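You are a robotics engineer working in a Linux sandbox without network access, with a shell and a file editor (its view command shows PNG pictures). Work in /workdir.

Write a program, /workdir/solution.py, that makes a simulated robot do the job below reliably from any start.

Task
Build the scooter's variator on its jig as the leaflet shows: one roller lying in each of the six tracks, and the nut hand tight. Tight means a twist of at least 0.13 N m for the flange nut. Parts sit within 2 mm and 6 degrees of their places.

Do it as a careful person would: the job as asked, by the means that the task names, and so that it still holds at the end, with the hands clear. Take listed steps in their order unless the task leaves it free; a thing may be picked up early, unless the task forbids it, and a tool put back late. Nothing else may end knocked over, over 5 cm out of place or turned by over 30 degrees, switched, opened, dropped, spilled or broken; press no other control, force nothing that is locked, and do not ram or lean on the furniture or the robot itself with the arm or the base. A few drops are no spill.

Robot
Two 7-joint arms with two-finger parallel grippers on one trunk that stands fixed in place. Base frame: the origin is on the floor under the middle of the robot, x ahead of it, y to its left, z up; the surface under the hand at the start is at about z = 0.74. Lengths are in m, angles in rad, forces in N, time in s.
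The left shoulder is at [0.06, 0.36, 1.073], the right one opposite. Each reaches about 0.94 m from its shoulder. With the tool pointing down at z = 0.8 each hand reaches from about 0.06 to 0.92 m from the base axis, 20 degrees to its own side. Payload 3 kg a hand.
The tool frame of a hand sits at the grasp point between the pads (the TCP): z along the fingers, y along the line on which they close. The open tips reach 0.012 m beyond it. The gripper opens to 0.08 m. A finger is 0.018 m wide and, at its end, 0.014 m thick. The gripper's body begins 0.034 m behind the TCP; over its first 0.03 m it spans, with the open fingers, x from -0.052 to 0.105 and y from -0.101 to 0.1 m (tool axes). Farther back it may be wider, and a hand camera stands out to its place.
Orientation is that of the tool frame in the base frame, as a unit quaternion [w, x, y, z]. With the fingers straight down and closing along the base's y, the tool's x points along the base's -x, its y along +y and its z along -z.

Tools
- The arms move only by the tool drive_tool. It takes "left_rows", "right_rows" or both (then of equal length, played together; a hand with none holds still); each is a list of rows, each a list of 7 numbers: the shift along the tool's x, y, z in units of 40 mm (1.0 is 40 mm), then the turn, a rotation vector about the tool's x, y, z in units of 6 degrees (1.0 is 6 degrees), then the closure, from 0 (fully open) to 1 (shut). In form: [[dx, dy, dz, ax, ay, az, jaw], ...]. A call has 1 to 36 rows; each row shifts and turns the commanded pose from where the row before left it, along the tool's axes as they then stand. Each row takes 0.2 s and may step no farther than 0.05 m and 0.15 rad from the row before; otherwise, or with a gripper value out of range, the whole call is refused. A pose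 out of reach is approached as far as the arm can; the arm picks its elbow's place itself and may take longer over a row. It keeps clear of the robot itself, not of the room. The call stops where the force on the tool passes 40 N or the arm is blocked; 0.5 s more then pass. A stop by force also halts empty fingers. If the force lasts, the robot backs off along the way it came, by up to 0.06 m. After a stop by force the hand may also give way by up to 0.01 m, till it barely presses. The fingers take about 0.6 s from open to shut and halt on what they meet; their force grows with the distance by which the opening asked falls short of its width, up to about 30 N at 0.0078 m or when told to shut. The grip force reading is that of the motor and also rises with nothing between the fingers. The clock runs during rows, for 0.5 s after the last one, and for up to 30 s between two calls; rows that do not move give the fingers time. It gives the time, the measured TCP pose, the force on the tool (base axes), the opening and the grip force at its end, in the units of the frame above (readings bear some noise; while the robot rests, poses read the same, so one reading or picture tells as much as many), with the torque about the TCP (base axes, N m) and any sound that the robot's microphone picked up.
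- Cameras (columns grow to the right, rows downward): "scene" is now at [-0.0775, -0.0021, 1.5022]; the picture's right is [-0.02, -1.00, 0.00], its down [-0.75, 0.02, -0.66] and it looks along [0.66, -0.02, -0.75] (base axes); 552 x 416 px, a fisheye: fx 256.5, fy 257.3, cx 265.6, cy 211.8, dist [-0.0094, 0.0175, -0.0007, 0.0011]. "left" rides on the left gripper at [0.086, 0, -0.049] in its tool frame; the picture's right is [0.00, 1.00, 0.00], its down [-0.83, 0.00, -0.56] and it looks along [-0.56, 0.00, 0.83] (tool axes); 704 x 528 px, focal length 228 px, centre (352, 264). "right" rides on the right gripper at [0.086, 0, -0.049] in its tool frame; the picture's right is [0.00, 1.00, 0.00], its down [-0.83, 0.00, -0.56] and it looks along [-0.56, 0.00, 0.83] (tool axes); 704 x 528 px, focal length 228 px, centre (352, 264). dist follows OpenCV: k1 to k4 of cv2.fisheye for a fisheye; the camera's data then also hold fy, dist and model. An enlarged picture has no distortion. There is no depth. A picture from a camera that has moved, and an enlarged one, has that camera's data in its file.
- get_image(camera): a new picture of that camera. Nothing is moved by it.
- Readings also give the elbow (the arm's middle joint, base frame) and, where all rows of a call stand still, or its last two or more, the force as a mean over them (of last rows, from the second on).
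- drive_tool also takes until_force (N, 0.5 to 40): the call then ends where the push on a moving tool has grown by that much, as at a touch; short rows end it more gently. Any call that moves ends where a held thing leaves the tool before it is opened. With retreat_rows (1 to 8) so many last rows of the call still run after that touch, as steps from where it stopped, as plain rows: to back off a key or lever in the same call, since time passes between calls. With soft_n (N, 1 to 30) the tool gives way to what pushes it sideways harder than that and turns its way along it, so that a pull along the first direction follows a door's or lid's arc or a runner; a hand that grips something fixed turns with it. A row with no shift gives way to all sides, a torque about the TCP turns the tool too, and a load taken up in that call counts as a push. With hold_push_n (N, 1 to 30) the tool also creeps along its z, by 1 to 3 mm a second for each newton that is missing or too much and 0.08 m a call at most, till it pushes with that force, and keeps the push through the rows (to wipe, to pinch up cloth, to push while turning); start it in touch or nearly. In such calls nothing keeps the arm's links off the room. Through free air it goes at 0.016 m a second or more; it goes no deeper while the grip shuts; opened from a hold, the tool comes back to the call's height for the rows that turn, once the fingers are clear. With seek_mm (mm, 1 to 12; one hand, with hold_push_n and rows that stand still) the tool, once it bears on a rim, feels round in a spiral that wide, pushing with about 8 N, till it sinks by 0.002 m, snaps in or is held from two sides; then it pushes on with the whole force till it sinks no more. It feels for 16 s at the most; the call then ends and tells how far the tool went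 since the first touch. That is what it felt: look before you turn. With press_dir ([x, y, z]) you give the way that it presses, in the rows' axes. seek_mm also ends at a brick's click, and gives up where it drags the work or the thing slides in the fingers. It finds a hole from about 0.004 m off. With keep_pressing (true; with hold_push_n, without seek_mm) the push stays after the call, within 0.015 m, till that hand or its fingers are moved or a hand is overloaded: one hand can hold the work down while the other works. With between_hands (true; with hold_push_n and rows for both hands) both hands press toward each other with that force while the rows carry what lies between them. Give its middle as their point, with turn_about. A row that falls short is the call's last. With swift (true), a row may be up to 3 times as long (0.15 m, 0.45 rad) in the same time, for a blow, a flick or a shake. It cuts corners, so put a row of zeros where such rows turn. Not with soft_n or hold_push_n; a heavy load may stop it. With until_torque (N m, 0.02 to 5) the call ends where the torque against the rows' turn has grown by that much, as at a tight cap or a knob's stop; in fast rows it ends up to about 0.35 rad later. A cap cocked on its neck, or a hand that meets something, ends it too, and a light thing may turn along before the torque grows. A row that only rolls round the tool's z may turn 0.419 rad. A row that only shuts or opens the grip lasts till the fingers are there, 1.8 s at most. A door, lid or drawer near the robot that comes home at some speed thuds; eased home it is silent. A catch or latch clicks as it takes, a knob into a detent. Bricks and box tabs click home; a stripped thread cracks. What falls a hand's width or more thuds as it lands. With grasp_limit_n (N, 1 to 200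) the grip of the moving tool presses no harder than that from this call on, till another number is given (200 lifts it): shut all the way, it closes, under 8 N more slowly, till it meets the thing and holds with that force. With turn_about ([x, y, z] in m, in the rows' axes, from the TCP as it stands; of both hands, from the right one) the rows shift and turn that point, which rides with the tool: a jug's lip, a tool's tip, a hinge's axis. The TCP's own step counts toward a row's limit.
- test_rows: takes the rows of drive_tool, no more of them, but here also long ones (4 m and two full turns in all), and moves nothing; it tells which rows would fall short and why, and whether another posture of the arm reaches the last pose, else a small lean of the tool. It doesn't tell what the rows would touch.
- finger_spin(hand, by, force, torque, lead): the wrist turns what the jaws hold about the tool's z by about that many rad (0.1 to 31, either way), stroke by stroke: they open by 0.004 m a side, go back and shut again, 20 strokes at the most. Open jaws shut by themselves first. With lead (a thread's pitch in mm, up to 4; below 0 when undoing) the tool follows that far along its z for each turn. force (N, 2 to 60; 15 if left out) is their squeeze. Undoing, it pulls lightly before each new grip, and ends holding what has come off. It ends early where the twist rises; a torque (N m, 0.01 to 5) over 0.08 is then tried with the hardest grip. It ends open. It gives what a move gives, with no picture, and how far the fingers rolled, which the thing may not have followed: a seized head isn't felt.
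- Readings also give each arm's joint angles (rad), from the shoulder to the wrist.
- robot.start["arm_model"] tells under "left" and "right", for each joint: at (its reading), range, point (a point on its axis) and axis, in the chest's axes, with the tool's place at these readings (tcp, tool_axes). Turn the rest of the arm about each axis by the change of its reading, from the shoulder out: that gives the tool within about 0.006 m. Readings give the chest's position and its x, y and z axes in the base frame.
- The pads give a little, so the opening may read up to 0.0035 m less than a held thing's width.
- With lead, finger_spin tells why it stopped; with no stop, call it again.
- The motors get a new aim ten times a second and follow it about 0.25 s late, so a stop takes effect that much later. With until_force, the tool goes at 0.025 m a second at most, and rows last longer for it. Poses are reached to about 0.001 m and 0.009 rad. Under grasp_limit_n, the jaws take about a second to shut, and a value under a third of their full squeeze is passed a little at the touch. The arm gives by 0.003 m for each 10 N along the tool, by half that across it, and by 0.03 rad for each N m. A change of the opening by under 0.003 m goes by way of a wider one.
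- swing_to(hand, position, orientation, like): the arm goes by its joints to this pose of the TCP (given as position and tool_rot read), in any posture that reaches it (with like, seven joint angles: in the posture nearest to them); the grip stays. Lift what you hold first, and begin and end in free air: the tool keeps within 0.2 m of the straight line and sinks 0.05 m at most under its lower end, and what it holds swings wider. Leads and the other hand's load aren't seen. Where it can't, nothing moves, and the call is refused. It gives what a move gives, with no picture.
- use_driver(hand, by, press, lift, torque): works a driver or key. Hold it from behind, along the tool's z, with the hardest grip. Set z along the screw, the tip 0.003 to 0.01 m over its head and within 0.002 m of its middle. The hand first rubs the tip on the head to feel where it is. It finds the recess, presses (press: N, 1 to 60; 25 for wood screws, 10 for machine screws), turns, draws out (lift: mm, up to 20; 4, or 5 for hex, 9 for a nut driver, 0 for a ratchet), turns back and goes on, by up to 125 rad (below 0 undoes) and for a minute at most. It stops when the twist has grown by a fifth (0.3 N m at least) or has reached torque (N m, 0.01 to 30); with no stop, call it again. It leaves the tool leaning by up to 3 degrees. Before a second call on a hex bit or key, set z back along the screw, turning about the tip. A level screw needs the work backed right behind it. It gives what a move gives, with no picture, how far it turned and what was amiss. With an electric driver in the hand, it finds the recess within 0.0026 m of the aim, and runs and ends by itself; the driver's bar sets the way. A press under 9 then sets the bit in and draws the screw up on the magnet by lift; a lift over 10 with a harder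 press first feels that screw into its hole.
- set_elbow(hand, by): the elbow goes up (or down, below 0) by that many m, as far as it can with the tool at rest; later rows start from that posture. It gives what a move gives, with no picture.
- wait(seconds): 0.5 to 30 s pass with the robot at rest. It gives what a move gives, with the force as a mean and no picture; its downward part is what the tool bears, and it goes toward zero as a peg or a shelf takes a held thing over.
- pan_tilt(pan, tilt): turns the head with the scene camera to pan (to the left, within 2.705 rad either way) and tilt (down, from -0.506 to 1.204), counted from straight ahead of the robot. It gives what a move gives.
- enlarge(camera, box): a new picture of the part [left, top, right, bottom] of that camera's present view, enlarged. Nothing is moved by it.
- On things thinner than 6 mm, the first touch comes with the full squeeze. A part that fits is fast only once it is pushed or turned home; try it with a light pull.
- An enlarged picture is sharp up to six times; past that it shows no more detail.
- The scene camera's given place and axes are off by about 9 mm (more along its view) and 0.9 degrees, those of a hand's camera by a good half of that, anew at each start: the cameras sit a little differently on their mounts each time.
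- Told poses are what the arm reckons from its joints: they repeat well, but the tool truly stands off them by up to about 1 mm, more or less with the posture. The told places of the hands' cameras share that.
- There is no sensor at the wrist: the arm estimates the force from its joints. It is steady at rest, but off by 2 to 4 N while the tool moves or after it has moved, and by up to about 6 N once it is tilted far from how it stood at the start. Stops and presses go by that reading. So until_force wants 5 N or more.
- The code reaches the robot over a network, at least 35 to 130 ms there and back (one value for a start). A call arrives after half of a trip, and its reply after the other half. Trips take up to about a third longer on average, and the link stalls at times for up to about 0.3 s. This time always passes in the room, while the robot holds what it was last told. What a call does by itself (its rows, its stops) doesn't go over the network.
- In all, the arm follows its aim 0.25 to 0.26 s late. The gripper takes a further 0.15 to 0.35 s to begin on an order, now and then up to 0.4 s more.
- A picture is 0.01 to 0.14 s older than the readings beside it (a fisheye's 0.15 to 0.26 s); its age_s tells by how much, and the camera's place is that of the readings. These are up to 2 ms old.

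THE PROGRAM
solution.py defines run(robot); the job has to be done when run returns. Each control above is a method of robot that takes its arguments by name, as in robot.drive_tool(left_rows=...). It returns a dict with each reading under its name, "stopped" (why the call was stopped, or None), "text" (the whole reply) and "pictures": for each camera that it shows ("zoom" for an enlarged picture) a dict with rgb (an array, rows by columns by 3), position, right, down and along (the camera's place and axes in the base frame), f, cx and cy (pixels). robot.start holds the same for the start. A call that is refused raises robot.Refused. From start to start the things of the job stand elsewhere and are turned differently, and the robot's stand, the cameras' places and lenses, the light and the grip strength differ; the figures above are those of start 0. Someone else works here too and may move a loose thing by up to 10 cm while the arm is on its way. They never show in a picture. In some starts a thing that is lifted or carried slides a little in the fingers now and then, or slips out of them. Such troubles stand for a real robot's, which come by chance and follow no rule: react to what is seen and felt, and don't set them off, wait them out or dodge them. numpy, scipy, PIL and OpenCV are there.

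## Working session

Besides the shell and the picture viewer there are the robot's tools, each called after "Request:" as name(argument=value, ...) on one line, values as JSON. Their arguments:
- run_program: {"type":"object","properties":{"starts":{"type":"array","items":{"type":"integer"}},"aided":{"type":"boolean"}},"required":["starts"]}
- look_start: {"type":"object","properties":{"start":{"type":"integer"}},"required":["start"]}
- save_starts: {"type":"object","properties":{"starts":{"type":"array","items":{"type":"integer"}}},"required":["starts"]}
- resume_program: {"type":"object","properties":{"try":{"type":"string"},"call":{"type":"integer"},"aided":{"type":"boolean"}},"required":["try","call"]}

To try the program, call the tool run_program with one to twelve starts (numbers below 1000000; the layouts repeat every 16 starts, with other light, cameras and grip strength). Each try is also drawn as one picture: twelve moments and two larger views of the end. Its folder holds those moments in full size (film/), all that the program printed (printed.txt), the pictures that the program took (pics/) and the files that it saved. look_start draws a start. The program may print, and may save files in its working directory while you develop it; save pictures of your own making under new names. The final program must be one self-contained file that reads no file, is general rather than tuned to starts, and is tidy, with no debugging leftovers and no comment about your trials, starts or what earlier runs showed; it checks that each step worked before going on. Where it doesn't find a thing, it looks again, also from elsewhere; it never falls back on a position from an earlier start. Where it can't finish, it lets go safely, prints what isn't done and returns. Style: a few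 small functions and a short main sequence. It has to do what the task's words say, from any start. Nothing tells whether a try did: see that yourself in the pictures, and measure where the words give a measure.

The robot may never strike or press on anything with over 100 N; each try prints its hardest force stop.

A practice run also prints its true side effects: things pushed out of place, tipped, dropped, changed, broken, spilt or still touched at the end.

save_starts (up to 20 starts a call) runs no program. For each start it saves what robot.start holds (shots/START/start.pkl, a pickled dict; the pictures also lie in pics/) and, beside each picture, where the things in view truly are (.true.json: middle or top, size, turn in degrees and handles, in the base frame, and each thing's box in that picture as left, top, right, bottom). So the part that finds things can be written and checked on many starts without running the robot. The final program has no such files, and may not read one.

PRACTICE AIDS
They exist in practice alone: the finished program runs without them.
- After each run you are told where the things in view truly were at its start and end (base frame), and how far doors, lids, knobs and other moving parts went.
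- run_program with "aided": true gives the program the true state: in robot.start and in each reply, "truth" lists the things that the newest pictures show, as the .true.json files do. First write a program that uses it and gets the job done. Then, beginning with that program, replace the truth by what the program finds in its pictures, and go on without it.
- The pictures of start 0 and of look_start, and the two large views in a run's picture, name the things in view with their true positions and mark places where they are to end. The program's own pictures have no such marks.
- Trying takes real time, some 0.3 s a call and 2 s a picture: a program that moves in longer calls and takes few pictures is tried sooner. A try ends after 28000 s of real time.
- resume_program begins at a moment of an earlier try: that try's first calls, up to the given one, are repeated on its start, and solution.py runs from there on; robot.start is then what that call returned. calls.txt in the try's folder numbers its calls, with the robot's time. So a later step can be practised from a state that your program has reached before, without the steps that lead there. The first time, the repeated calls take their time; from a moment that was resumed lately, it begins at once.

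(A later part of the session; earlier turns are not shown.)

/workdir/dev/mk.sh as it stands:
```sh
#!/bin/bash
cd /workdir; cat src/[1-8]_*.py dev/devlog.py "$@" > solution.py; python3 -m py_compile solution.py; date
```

```bash
cd /workdir && cat src/7_job.py
```

```text
# ------------------------------------------------------------------- looking

def go(bench, hand, goal, **options):
    """Takes a hand to a pose, with the other one out of the way."""
    for other in bench.hands:
        if other is not hand:
            park(bench, other)
    hand.travel(goal, bench.blocks(), **options)


def park(bench, hand):
    if norm((hand.aim - hand.home)[:3, 3]) > 20:
        hand.travel(hand.home, bench.blocks())


def find_jig(bench, hand):
    for x, y in itertools.product((600, 480), (-100, 100, -300)):
        go(bench, hand, shift((x, y, 1050)) @ attitude(0))
        view = hand.look(np.array([x + 100, y, TABLE]), 500)
        for pixel in itertools.islice(view.patches(RED, 190, 0.15, lambda points: points[..., 0] < 1200), 3):
            point = view.on_level(pixel, TABLE + 14) - Z * 14
            guesses = [shift(point) @ turn(Z * yaw) for yaw in range(-60, 61, 5)]
            score, T = locate(hand.look(point, 150), JIG, guesses, 50, (9, 9, 9, 1, 1, 4))
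            if score > 0.6:
                return shift(T[:3, 3] * (1, 1, 0) + Z * TABLE) @ turn(Z * bearing(T[:3, 0]))
    raise Mishap("the jig is not to be seen")


def calibrate(bench, hand):
    """Finds how a hand's camera sits from views of the jig; gives the jig's pose as that hand has it."""
    point, slack = apply(bench.jig, Z * 40), (9, 9, 9, 2, 2, 2)
    views, seen = [], []
    for yaw, tip, distance in ((-170, 25, 220), (-110, 0, 200), (-50, 15, 260), (90, 10, 200), (30, -20, 200),
                               (0, 0, 200)):
        go(bench, hand, hand.facing(point, distance, bearing(point - hand.shoulder) + hand.sign * yaw, tip), land=False)
        view = hand.look(point - Z * 20, 105)
        _, T = locate(view, JIG, [bench.jig @ turn(Z * a) for a in (-2, 0, 2)], 25, slack)
        score, T = refine(view, JIG, T, slack)
        if score > 0.6:
            views.append(view)
            seen.append(T)
    if len(views) < 4:
        raise Mishap(f"the {hand.side} camera does not see the jig well")
    hand.white = np.percentile(views[-1].colours(apply(seen[-1], LABEL)), 75, axis=0)
    hand.mount, jig, _ = fit_mount(views, seen, bench.jig)
    return jig


def scan(bench, hand, y, tip=0.0):
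    """Looks anew at a strip of the table, y to the left of the jig."""
    point = apply(bench.jig, (-40, y, 0))
    hand.set_gap(80, move=False)
    go(bench, hand, hand.facing(point, 320, 0, tip), land=False)
    if 200 < abs(y) < 350:
        bench.find_board(hand.look(apply(bench.jig, (-75, 275 * hand.sign, 0)), 220), hand.sign)
    bench.forget(point, 75, Y)
    for x in (-140, 10):
        bench.find_parts(hand.look(apply(bench.jig, (x, y, 0)), 125))


def survey(bench):
    """Finds the jig, sets both hands by it, and finds the parts."""
    bench.set_jig(find_jig(bench, bench.hands[0]))
    for hand in bench.hands:
        jig = calibrate(bench, hand)
        if hand is bench.hands[0]:
            bench.set_jig(raised(jig, TABLE - jig[2, 3]))
        hand.aim = shift((bench.jig - jig)[:3, 3]) @ hand.aim
        hand.offset = hand.offset + (bench.jig - jig)[:3, 3]
        for y in (225, 75, 375, 525):
            scan(bench, hand, y * hand.sign)


def find(bench, shape):
    """The loose parts of a shape; looks for one, from other places too, if none is known."""
    last = bench.last_place[1] - bench.jig[1, 3]
    strips = sorted(range(-525, 526, 150), key=lambda y: abs(y - last))
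    for y, tip in [(last, 10)] + [(y, 20) for y in strips] + [(y * 6 / 7, -10) for y in strips] + [(None, None)]:
        parts = [part for part in bench.loose if part.shape is shape]
        if parts:
            return [part for part in parts if bench.on_work(part.middle)] or parts
        if y is not None:
            scan(bench, bench.hands[int(y > 0)], y, tip)
    raise Mishap(f"no {shape.name} is to be seen")


def inspect(bench, hand, part, pose):
    """A part as a hand sees it from a pose close by, or from above if the view from there is blocked."""
    if bench.on_work(part.middle):
        return part
    sight = np.linspace(part.corners, (pose @ hand.mount)[:3, 3], 40)[3:]
    hidden = np.any([block.distance(sight).min(axis=0) < 1 for block in bench.blocks(part)], axis=0)
    go(bench, hand, hand.above(part.middle) if hidden.mean() > 0.2 else pose, land=False)
    bench.forget(part.middle, part.shape.radius + 3)
    bench.last_place = part.middle
    for radius in (part.shape.radius + 25, 130):
        bench.find_parts(hand.look(part.middle, radius))
        near = [other for other in bench.loose if other.shape is part.shape and norm(other.middle - part.middle) < 15]
        if near:
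            return near[0]
    return None


def regard(hand):
    """Corrects the pose of the part in a hand by a picture."""
    shape, held = hand.load.shape, hand.load.pose
    view = hand.look(apply(hand.pose, hand.load.middle), 1.3 * max(shape.radius, shape.height / 2) + 6)
    guesses = [view.tool @ held @ turn(Z * a) for a in ((0, -15, 15, 30) if shape is NUT else (0,))]
    score, T = locate(view, shape, guesses, 5, (2, 2, 2, 3, 3, 3))
    if score > 0.35:
        seen = Part(shape, inv(view.tool) @ T)
        ray = seen.middle - hand.mount[:3, 3]
        doubt = (seen.middle - hand.load.middle)[0] * (shape is ROLLER)  # the fingers hide its distance
        hand.load = Part(shape, shift(-doubt * ray / ray[0]) @ seen.pose)
    return score > 0.35


def view_work(bench, hand, from_above=False):
    """A picture of the work, from the robot's side or from above."""
    point = apply(bench.jig, Z * 72)
    pose = hand.above(point) if from_above else hand.facing(point, 160, bearing(point - hand.shoulder))
    go(bench, hand, pose, land=False)
    view = hand.look(point, 52)
    bench.refit(view)
    return view


def check_work(bench, hand, shape):
    """Looks which parts of a shape sit in their places; tells whether they are more than before."""
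    before = bench.missing(shape)
    hand.set_gap(45, move=False)
    view = view_work(bench, hand, from_above=shape is ROLLER)
    bench.forget(bench.jig[:3, 3], 43)
    if shape is ROLLER:
        for seat in bench.seats(shape):
            bench.check_track(view, seat)
    else:
        for seat in bench.free_seats(shape):
            bench.check_seat(view, shape, seat)
    if shape in (ROLLER, BUSH, WASHER, NUT) and bench.missing(shape) >= before:
        bench.find_stray(view, shape)
    return bench.missing(shape) < before


# ------------------------------------------------------------------ handling

NUDGES = np.vstack([np.zeros(3)] + [polar(radius, first + np.array([0, 180, 90, 270]))
                                    for radius, first in ((1.0, 0), (1.5, 45), (2.2, 0))])


def pick(bench, plan):
    hand, shape, tool = plan.hand, plan.part.shape, plan.start @ plan.grip.tool
    up = unit(Z - tool[:3, 1] * tool[2, 1])
    flat = shape.height < 3 and apply(plan.grip.tool, FINGER)[:, 2].min() > 0
    hand.set_gap(plan.grip.width + OPENING, move=False)
    go(bench, hand, shift(35 * up) @ tool)
    bench.forget(plan.part.middle, shape.radius + 3)
    if hand.feel(raised(tool, -2 * flat), 5) > 2 + 2 * flat:
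        raise Mishap(f"something is in the way of the fingers at the {shape.name}")
    hand.set_gap(0)
    if not 0.65 * plan.grip.width < hand.gap < plan.grip.width + 4.5:
        hand.set_gap(plan.grip.width + OPENING)
        raise Mishap(f"the fingers missed the {shape.name}")
    hand.load = Part(shape, shift((inv(hand.pose) @ tool)[:3, 3] * (1, 0, 1)) @ inv(plan.grip.tool))
    hand.move(shift(20 * up) @ hand.aim, 8)


def let_go(hand, wider=OPENING):
    hand.load = None
    hand.set_gap(hand.gap + wider)
    hand.play(hand.path(hand.aim, raised(hand.aim, 45), 20))
    hand.aim = hand.pose if hand.misses(hand.aim) else hand.aim


def carry(bench, hand, pose):
    """Brings the part in a hand to a pose, and looks how it is held; tells whether it was seen."""
    go(bench, hand, pose @ inv(hand.load.pose))
    return regard(hand)


def lower(hand, goal, short, seek=False):
    """Lowers the part in a hand till it is less than some way short of a pose, trying a little to
    each side where it is caught. Gives the shift by which it went down."""
    for nudge in apply(turn(Z * (bearing(hand.aim[:3, 1]) - 90)), NUDGES[:5] if seek else NUDGES):
        tool = shift(nudge) @ goal @ inv(hand.load.pose)
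        hand.move(raised(tool, max(hand.aim[2, 3] - tool[2, 3], 0)))
        if hand.feel(tool) > short and seek:
            hand.press([hand.aim] * 2, 10, seek_mm=2.5)
        if hand.pose[2, 3] - tool[2, 3] < short:
            return nudge
        hand.move(raised(hand.aim, hand.pose[2, 3] + 4 - hand.aim[2, 3]), 8)
        regard(hand)
    raise Mishap(f"the {hand.load.shape.name} does not go down")


def set_down(bench, hand, pose):
    """Sets the part in a hand on the table."""
    shape = hand.load.shape
    carry(bench, hand, raised(pose, 25))
    hand.feel(raised(pose, -1) @ inv(hand.load.pose))
    let_go(hand)
    bench.sightings.append(bench.settled(shape, pose))


def put_away(bench, hand):
    """Sets the part in a hand on a free spot, as nearly at rest as the grip allows."""
    shape, spot = hand.load.shape, free_spot(bench, hand.load) + Z * 8
    places = [(min(tilt, abs(tilt - 90) + 20 if len(shape.rests) > 1 else 180) / 3, shape.resting(spot, tilt, yaw))
              for tilt in range(0, 181, 15) for yaw in range(0, 360, 30)]
    _, poses = best_holds(hand, shape, [Grip(inv(hand.load.pose), hand.gap, 0)], places, bench.blocks())
    set_down(bench, hand, raised(poses[0], -8))


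def shove(bench, part, goals):
    """Looks closely at a part that seems hemmed in and, if it is, pushes it into the open."""
    hand = bench.hands[int(part.middle[1] > 0)]
    hand.set_gap(60, move=False)
    part = inspect(bench, hand, part, hand.above(part.middle))
    if not part or choose(bench, [part], goals):
        return
    cost, hand, tool, way = plan_shove(bench, part)
    if cost == np.inf:
        raise Mishap(f"there is no way to take hold of the {part.shape.name}")
    hand.set_gap(0, move=False)
    go(bench, hand, raised(tool, 30))
    bench.forget(part.middle, 1)
    bench.last_place = part.middle + way
    if hand.feel(tool) > 4:
        raise Mishap(f"something is in the way of the fingers at the {part.shape.name}")
    hand.play(hand.path(tool, shift(way) @ tool, 3), until_force=25)
    hand.move(shift(Z * 40 - 3 * unit(way)) @ hand.aim, 15)


def fetch(bench, shape, goals):
    """Picks up a part so that it can be brought to a goal, by way of the table if need be."""
    for _ in range(7):
        parts = find(bench, shape)
        plan = choose(bench, parts, goals)
        if not plan:
            shove(bench, parts[0], goals)
            continue
        plan.hand.set_gap(plan.grip.width + OPENING, move=False)
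        part = inspect(bench, plan.hand, plan.part, plan.start @ plan.grip.tool @ shift(-Z * 60))
        holds = pick_plans(bench, [plan.hand], part) if part else []
        if part and plan.stopover:
            plan = complete(bench, holds + pinch_plans(bench, [plan.hand], part), [(0, plan.goal)])
            if plan:
                pick(bench, plan)
                set_down(bench, plan.hand, plan.goal)
        elif plan := complete(bench, holds, goals):
            pick(bench, plan)
            return plan
    raise Mishap(f"the {shape.name} could not be brought into a good grip")


def turn_sheave(bench, angle):
    """Turns the sheave on the shaft by one of its pins, or by the bush on it."""
    sheave, = bench.fitted(SHEAVE)
    arc = [sheave.pose @ turn(Z * a) for a in np.linspace(0, angle, int(abs(angle) / 6) + 3)]
    blocks = [TABLE_TOP] + bench.furniture + sheave.blocks[:3] + sum((p.blocks for p in bench.fitted(PLATE)), [])
    options = []
    for hand, seat in itertools.product(bench.hands, ON_SHEAVE[BUSH]):
        shape, knob = (PIN, seat[:3, 3] * (1, 1, 0)) if bench.is_free(BUSH, sheave.pose @ seat) else (BUSH, seat[:3, 3])
        grips = [grip._replace(tool=T @ grip.tool) for grip in GRIPS[shape] for T in PIN.likenesses]
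        tools = np.array([shift(apply(T, knob)) for T in arc])[:, None] @ np.array([grip.tool for grip in grips])
        costs = hold_costs(hand, tools[[0, len(arc) // 2, -1]], grips[0].width, blocks).max(axis=0)
        costs += [grip.cost + (hand is not bench.hands[0]) for grip in grips] + bench.whim(len(grips))
        options.append((costs.min(), hand, list(tools[:, costs.argmin()]), grips[0].width))
    cost, hand, tools, width = min(options, key=lambda option: option[0])
    if cost == np.inf:
        raise Mishap("no pin of the sheave is within reach")
    hand.set_gap(width + OPENING, move=False)
    go(bench, hand, raised(tools[0], 25))
    if hand.feel(tools[0]) > 2:
        raise Mishap("something is in the way of the fingers at the sheave")
    hand.set_gap(width - 3.5)
    hand.follow(tools[1:])
    let_go(hand)
    bench.move_built(sheave, arc[-1], ROTOR)
    view_work(bench, hand, from_above=True)


# ------------------------------------------------------------------ building

def bring_seat_near(bench, shape):
    """Turns the sheave while all its free seats are much harder to reach than they could be."""
    grips = [grip for grip in GRIPS[shape] if (grip.width == 13 if shape is ROLLER else grip.cost < 0.4)]
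    for _ in range(3):
        sheave, angles = bench.fitted(SHEAVE)[0], np.arange(-180, 180, 15)
        first, *others = [inv(sheave.pose) @ seat for seat in bench.free_seats(shape)]
        costs = []
        for T in [sheave.pose @ turn(Z * a) for a in angles]:
            blocks = [block for part in bench.built if part is not sheave for block in part.blocks[:2]
                      if part.shape not in ON_SHEAVE] + Part(SHEAVE, T).blocks + bench.furniture
            costs.append(min(best_holds(hand, shape, grips, releases(shape, T @ first), blocks)[0].min()
                             for hand in bench.hands))
        here = [0] + [bearing(apply(seat, shape.middle)) - bearing(apply(first, shape.middle)) for seat in others]
        if not np.interp(here, angles, np.minimum(costs, 99), period=360).min() > min(costs) + 3:
            return
        turns = wrap(angles[np.array(costs) < min(costs) + 1.2, None] - here).ravel()
        turn_sheave(bench, np.clip(min(turns, key=abs), -60, 60))


def square_sheave(bench):
    """Turns the sheave, and the plate with it, as the leaflet shows them."""
    for _ in range(3):
        error = wrap(SHEAVE_YAW - bearing((inv(bench.jig) @ bench.fitted(PLATE)[0].pose)[:3, 0]), 120)
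        if abs(error) < 2:
            return
        turn_sheave(bench, error)


def lay_roller(bench, plan):
    """Lowers a roller into its track, and lets go only once it is between the track's walls."""
    hand, over = plan.hand, inv(bench.fitted(SHEAVE)[0].pose) @ plan.goal
    carry(bench, hand, raised(plan.goal, 22))
    if norm(hand.load.middle - apply(inv(plan.grip.tool), ROLLER.middle)) > 2.5:
        raise Mishap("the roller has shifted in the fingers")
    slant, trim = Z + 0.15 * unit(plan.goal[:3, 0] * (1, 1, 0)), 0.0
    for side in (0, 0, 0.7, -0.7) * 2 + (1.3, -1.3):
        bench.refit(hand.look(apply(bench.jig, Z * 72), 52))
        tool = bench.fitted(SHEAVE)[0].pose @ over @ shift(Z * (side - trim)) @ plan.grip.tool
        hand.move(shift(14 * slant) @ tool)
        if hand.feel(tool, 2.5) < 1.3:
            return let_go(hand, 4)
        trim += 0.5 * ((hand.pose - tool)[:3, 3] @ plan.goal[:3, 2] - trim)
        hand.move(shift(22 * slant) @ tool, 15)
    raise Mishap("the roller does not go into its track")


def plug_bush(bench, plan):
    """Slides a bush onto its pin, and then, taking the pin along, into the plate's hole."""
    hand, goal = plan.hand, plan.goal
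    holes = apply(bench.fitted(PLATE)[0].pose, PINS)
    hole = holes[norm(holes - goal[:3, 3], axis=1).argmin()]
    if not carry(bench, hand, raised(goal, 17.5)):
        raise Mishap("the guide bush has shifted in the fingers")
    nudge = lower(hand, raised(goal, 7), 2.5)
    lower(hand, placed(goal, (*(hole + nudge)[:2], goal[2, 3] - 2)), 2.8, seek=True)
    let_go(hand)


def slide_on_shaft(bench, plan):
    hand, goal = plan.hand, plan.goal
    if not carry(bench, hand, raised(goal, TABLE + SHAFT_TIP + 4.5 - goal[2, 3])):
        raise Mishap(f"the {hand.load.shape.name} has shifted in the fingers")
    lower(hand, goal, 2.5)
    let_go(hand)


def build_in(bench, shape):
    """Brings one part of a shape into its place."""
    if bench.setbacks and check_work(bench, bench.hands[0], shape):
        return
    if shape in ON_SHEAVE and not any(bench.on_work(part.middle) for part in bench.loose):
        bring_seat_near(bench, shape)
    if shape is WASHER:
        square_sheave(bench)
    plan = fetch(bench, shape, [place for seat in bench.free_seats(shape) for place in releases(shape, seat)])
    {ROLLER: lay_roller, BUSH: plug_bush}.get(shape, slide_on_shaft)(bench, plan)
    if not check_work(bench, plan.hand, shape):
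        raise Mishap(f"the {shape.name} does not sit in its place")


def see_nut(bench, hand):
    """The height and the yaw of the nut on the shaft, corrected by a picture."""
    nut, = bench.fitted(NUT)
    view = bench.screened(hand.look(nut.middle, 26), NUT)
    guesses = [raised(T, z) for T in spun(nut.pose, 60, 20) for z in (0, -2.5, 2.5)]
    score, T = max((refine(view, NUT, T, (0.3, 0.3, 2, 1, 1, 10)) for T in guesses), key=lambda fit: fit[0])
    T = T if score > 0.35 else nut.pose
    return T[2, 3] - TABLE, bearing(T[:3, 0])


def plan_strokes(bench):
    """The hand, the grip, and the range of the nut's yaw (from, to) through which they can best turn it."""
    yaws, nut = np.arange(0, 720, 10), bench.fitted(NUT)[0]
    grips = [grip for grip in GRIPS[NUT] if grip.width == 19 and grip.cost < 3]
    poses = np.array([bench.on_shaft(NUT_SEAT, yaw) for yaw in yaws])
    options = []
    for hand in bench.hands:
        costs = hold_costs(hand, poses[:, None] @ np.array([grip.tool for grip in grips]), 21, bench.blocks(nut))
        for span, first in itertools.product((6, 7, 13, 19), range(36)):
            worst = costs[first:first + span + 1].max(axis=0) + [grip.cost for grip in grips]
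            options.append((worst.min() + 30 / span, hand, grips[worst.argmin()], yaws[first + span], yaws[first]))
    cost, *best = min(options, key=lambda option: option[0])
    if cost == np.inf:
        raise Mishap("the nut is out of reach")
    return best


def tighten(bench):
    """Turns the nut down, stroke by stroke, till it resists enough to force the jaws apart."""
    hand, grip, most, least = plan_strokes(bench)

    def tools(height, start, end, step, pitch=0.0):
        return [bench.on_shaft(height + pitch * (yaw - start) / 360, yaw) @ grip.tool
                for yaw in np.linspace(start, end, int(abs(end - start) / step) + 2)]

    hand.set_gap(28, move=False)
    go(bench, hand, bench.on_shaft(SEATS[NUT] + 20, most - 30) @ grip.tool)
    yaw = most - 30
    for stroke in range(70):
        last = yaw
        if stroke % 3 == 0:
            height, yaw = see_nut(bench, hand)
        yaw = most - (most - yaw) % 60
        hand.set_gap(28, move=False)
        hand.play([hand.aim] + tools(height if stroke else SEATS[NUT] + 20, last, yaw, 24), 0.6, swift=True)
        if not stroke and hand.feel(bench.on_shaft(height, yaw) @ grip.tool) > 3:
            raise Mishap("something is in the way of the fingers at the nut")
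        hand.set_gap(0)
        gap = hand.gap
        while yaw > least:
            end = max(least, yaw - (25 if height < NUT_SEAT + 1.5 else 360))
            stop = hand.play(tools(height - 0.7 * (height > 98), yaw, end, 14, 1.5), until_torque=0.45, swift=True)
            reached = end + wrap(bearing((hand.pose @ inv(grip.tool))[:3, 0]) - end)
            height, yaw = height - 1.5 * (yaw - reached) / 360, reached if stop else end
            if hand.gap > gap + 0.6 and height < NUT_SEAT + 1.5:
                return let_go(hand)
            if stop:
                break
        bench.move_built(bench.fitted(NUT)[0], bench.on_shaft(height, yaw))
    raise Mishap("the nut does not get tight")
```

```bash
cd /workdir && cat dev/devlog.py dev/show.py dev/util.py dev/mkexp.py; ls runs | tail -20
```

```text
# ---- dev logging
import pickle, time, sys, traceback
np.set_printoptions(precision=2,suppress=True,linewidth=200)
_LOG=[]; _TXT=[]; _T=[0.0]; _CALL=[0]; _EV=[]
def _fmt(a): return '%.2f'%a if isinstance(a,(float,np.floating)) else str(a)
def note(*a): _TXT.append('%6.1f c%-4d '%(_T[0],_CALL[0])+' '.join(map(_fmt,a)))
def _pose(T): return '%s ax%s yaw %.1f'%(T[:3,3],T[:3,2],bearing(T[:3,0]))
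_look=Hand.look
def _logged(self,point,radius):
    v=_look(self,point,radius)
    _LOG.append(dict(rgb=cv2.imencode('.png',v.rgb)[1],f=v.focal,cx=v.centre[0]+.5,cy=v.centre[1]+.5,tool=v.tool,mount=self.mount,white=self.white,gap=v.gap,side=self.side,point=np.array(point),time=self.reading['time'],fits=[],by=sys._getframe(1).f_code.co_name))
    v.index=len(_LOG)-1; note('  look',v.index,self.side,_LOG[-1]['by'],np.array(point),radius)
    return v
Hand.look=_logged
_play=Hand.play
def _played(self,poses,trust=0.0,**o):
    n=len(self.rows(poses,3 if o.get('swift') else 1)); r='RAISED'
    try:
        r=_play(self,poses,trust,**o); return r
    finally:
        _T[0]=self.reading['time']
        f=sys._getframe(1); who=[]
        while len(who)<3 and f: who+=[f.f_code.co_name] if f.f_code.co_name not in ('follow','_w','go') else []; f=f.f_back
        extra=[l for l in self.reading['text'].split('\n') if 'sound' in l.lower() or 'microphone' in l.lower() or 'heard' in l.lower()]
        note('   ',self.side[0],'<'.join(who),n,self.pose[:3,3].round(1),'err',(self.pose-poses[-1])[:3,3],'%.1f'%norm(turn_vector(self.pose@inv(poses[-1]))),'gap %.1f'%self.gap,'F',np.round(self.read('wrist_force'),1),'Mz %.2f'%self.read('wrist_torque')[2],'st %.2f'%self.strain(self.pose),'q',*np.degrees(self.read('joint angles')).round().astype(int)[[2,4,5,6]],'m%.0f'%self.posture(self.pose)[3],('STOP '+r) if r else '',extra or '')
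_call=Hand.call
def _called(self,control,**k):
    _CALL[0]+=1; return _call(self,control,**k)
Hand.call=_called
Hand.play=_played
def _wrap(name,after):
    f=globals()[name]
    def _w(*a,**k):
        t=time.process_time(); r=f(*a,**k); after(sys._getframe(1).f_code.co_name,a,r,time.process_time()-t); return r
    globals()[name]=_w
def _fit(by,a,r,t):
    f=sys._getframe(2); chain=[]
    while f and len(chain)<3: chain+=[f.f_code.co_name] if f.f_code.co_name not in ('_w','<listcomp>','<genexpr>') else []; f=f.f_back
    if chain[0] in ('recognise','locate') or (chain[0]=='see_nut' and r[0]<.45): return
    note('  fit',chain[0],a[0].index,a[1].name,r[0],_pose(r[1])); _LOG[a[0].index]['fits'].append((a[1].name,r[0],r[1]))
_wrap('locate',_fit); _wrap('refine',_fit)
_regard=regard
def regard(hand):
    b=hand.load; r=_regard(hand); a=hand.load
    note('  held',r,a.middle,'change',a.middle-b.middle,turn_vector(a.pose@inv(b.pose))); return r
_wrap('check_work',lambda by,a,r,t:note('CHECK',a[2].name,r,'missing',a[0].missing(a[2]),[((p.middle-a[0].jig[:3,3]).round(1).tolist(),round(float(p.score),2)) for p in a[0].fitted(a[2])],'strays',[(p.shape.name,p.middle.round(1).tolist()) for p in a[0].loose if a[0].on_work(p.middle)]))
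_wrap('see_nut',lambda by,a,r,t:note('NUT',*r))
_wrap('lower',lambda by,a,r,t:(note('LOWERED',r),r.any() and _EV.append('nudge-'+a[0].load.shape.name.split()[-1])))
_wrap('bring_seat_near',lambda by,a,r,t:note('bring cpu',t))
_wrap('fit_mount',lambda by,a,r,t:note('mount',(inv(LENS)@r[0])[:3,3],turn_vector(inv(LENS)@r[0]),'jig',_pose(r[1]),r[2]))
_wrap('scan',lambda by,a,r,t:note('scan',a[2],'cpu',t,[(p.shape.name.split()[-1],round(float(p.score),2),*p.middle.round().astype(int).tolist()) for p in a[0].loose if abs(p.middle[1]-a[0].jig[1,3]-a[2])<90]))
_wrap('inspect',lambda by,a,r,t:note('inspect',*((r.shape.name,r.score,_pose(r.pose),'moved',r.middle-a[2].middle) if r else ('NOT FOUND',))))
def _lean(T): return 'lean %.0f tip %.0f'%(angle_between(T[:3,2],-Z),np.degrees(np.arcsin(T[2,0])))
_pick=pick
def pick(bench,p):
    note('PICK',p.part.shape.name,p.hand.side,'cost',p.cost,'w',p.grip.width,_lean(p.start@p.grip.tool),'->',_lean(p.goal@p.grip.tool),'goal',_pose(p.goal),'held',apply(inv(p.grip.tool),p.part.shape.middle),'gz %.1f'%(apply(p.goal,p.part.shape.middle)[2]-TABLE)); _pick(bench,p)
_wrap('choose',lambda by,a,r,t:(note('CHOOSE cpu',t,r and (r.hand.side,round(r.cost,1),r.part.middle,r.stopover)),r and r.stopover and _EV.append('stage-'+r.part.shape.name.split()[-1])))
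_wrap('plan_shove',lambda by,a,r,t:(note('SHOVE',t,r[0],r[3],r[1] and _lean(r[2])),_EV.append('shove')))
_wrap('turn_sheave',lambda by,a,r,t:(note('TURNED',a[1],'now',bearing(a[0].fitted(SHEAVE)[0].pose[:3,0])),_EV.append('turn')))
_print=print
def print(*a): note('PRINT',*a); _EV.append('[%.0f %s]'%(_T[0],' '.join(map(str,a))[:110]))
_run=run
def run(robot):
    t0=time.time()
    try: (body if 'body' in globals() else _run)(robot)
    except Exception: note(traceback.format_exc()); _EV.append(traceback.format_exc()[-400:])
    finally:
        pickle.dump(_LOG,open('views.pkl','wb')); open('log.txt','w').write('\n'.join(_TXT)+'\n')
        _print('sim %.0f real %.0f cpu %.0f'%(_T[0],time.time()-t0,time.process_time()),*_EV)
import sys; sys.path.insert(0,'/workdir/dev')
from util import *
names=SHAPES
run=sys.argv[1]; V=load(run); ims=[]
for a in sys.argv[2:]:
    plain=a.endswith('p'); v=V[int(a.rstrip('p'))]; best={}
    for n,s,T in v.info['fits']:
        if s>best.get(n,(0,))[0]: best[n]=(s,T)
    im=draw(v,[] if plain else [(names[n],T) for n,(s,T) in best.items()])
    cv2.putText(im,a+' '+v.info['by']+' '+' '.join('%s %.2f'%(n[-6:],s) for n,(s,T) in best.items()),(5,22),0,.7,(0,255,255),2); ims.append(im)
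n=len(ims); mont(ims,1 if n==1 else 2 if n<=4 else 3 if n<=9 else 4,704 if n<=4 else 520 if n<=9 else 400)
import glob, pickle, time, sys
SRC=''.join(open(f).read() for f in sorted(glob.glob('/workdir/src/[1-8]_*.py')))
exec(compile(SRC,'src','exec'))
SHAPES={x.name:x for x in list(ORDER)+[JIG,BOARD]}
np.set_printoptions(precision=2,suppress=True,linewidth=170)
def toolpose(pic,r,h,mode='b'):
    C=np.eye(4); C[:3,:3]=Rotation.from_matrix(np.array([pic['right'],pic['down'],pic['along']]).T).as_matrix(); C[:3,3]=np.array(pic['position'])*1000
    T=C@inv(LENS)
    return T if mode=='a' else placed(T,np.array(r[h+'_position'])*1000)
def draw(view,items,gamma=0.7):
    im=np.ascontiguousarray((255*(view.rgb/view.rgb.max())**gamma).astype('u1')[...,::-1])
    for shape,T in items:
        for u,v in view.outline(shape,T)[1]:
            cv2.circle(im,(int(u*16),int(v*16)),14,(0,0,255),-1,cv2.LINE_AA,4)
    return im
def mont(ims,cols,w=704,out='/tmp/m.png'):
    ims=[cv2.resize(i,(w,w*3//4),interpolation=cv2.INTER_AREA) for i in ims]
    while len(ims)%cols: ims.append(np.zeros_like(ims[0]))
    cv2.imwrite(out,np.vstack([np.hstack(ims[i:i+cols]) for i in range(0,len(ims),cols)]))
def load(run):
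    out=[]
    for d in pickle.load(open(glob.glob(f'/workdir/runs/{run}*/views.pkl')[0],'rb')):
        d['rgb']=cv2.imdecode(d['rgb'],1); v=View(d,d['tool'],d['mount'],d['gap'],d.get('white',np.ones(3))); v.info=d; out.append(v)
    return out
def runof(s): return glob.glob(f'/workdir/runs/01[56]_start{s%16+16}')[0].split('/')[-1]
def tiles(s):
    V=load(runof(s)); J=V[0].info['jigs']
    out=[v for v in V if abs(v.info['point'][2]-740)<3 and not np.allclose(v.info['mount'],LENS) and any(abs(v.info['point'][0]-J[v.info['side']][0,3]-x)<6 for x in (-145,35,-75))]
    for side in J:
        cal=[v for v in V if v.info['side']==side and abs(v.info['point'][2]-760)<3][-1]; mine=[v for v in out if v.info['side']==side]
        cal.camera=cal.tool@mine[0].info['mount']; cal.eye=cal.camera[:3,3]
        w=np.percentile(cal.colours(apply(J[side],LABEL)),75,axis=0)
        for v in mine: v.white=w
    return out,J
import sys,re; sys.path.insert(0,'/workdir/dev')
from util import *
out={}
for run in sys.argv[2:]:
    V=load(run); L=open(glob.glob(f'/workdir/runs/{run}/log.txt')[0]).read()
    J=[np.array(m[0].split()+[m[1]],float) for m in re.findall(r'mount .* jig \[(.*?)\] ax.*yaw (\S+)',L)]
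    d={}
    for side in ('right','left'):
        v=[v for v in V if v.info['side']==side][-1]; d[side]=(v.info['mount'].tolist(),np.array(v.white,float).tolist())
    d['J']=[j.tolist() for j in J]; out[run]=d
open('/tmp/cal.py','w').write('CAL=%r\n'%out+'''
def restore(robot,run):
    c=CAL[run]; B=Bench([Hand(robot,'right'),Hand(robot,'left')]); J=np.array([*c['J'][0][:2],740]); B.set_jig(shift(J)@turn(Z*c['J'][0][3]))
    for h,j in zip(B.hands,c['J']):
        h.mount,h.white=map(np.array,c[h.side]); h.offset=J-j[:3]; h.aim=h.pose; h.jaw=1.0 if h.read('gripper_force')>5 else 1-h.gap/80
    return B
''')
import os; os.system('bash /workdir/dev/mk.sh /tmp/cal.py '+sys.argv[1])
027_start39
028_start100
028_start101
028_start102
028_start103
028_start104
028_start106
028_start107
028_start111
028_start96
028_start97
028_start98
028_start99
029_start101
030_start101
031_start101
032_start101
033_start101
034_start101
035_start106
```

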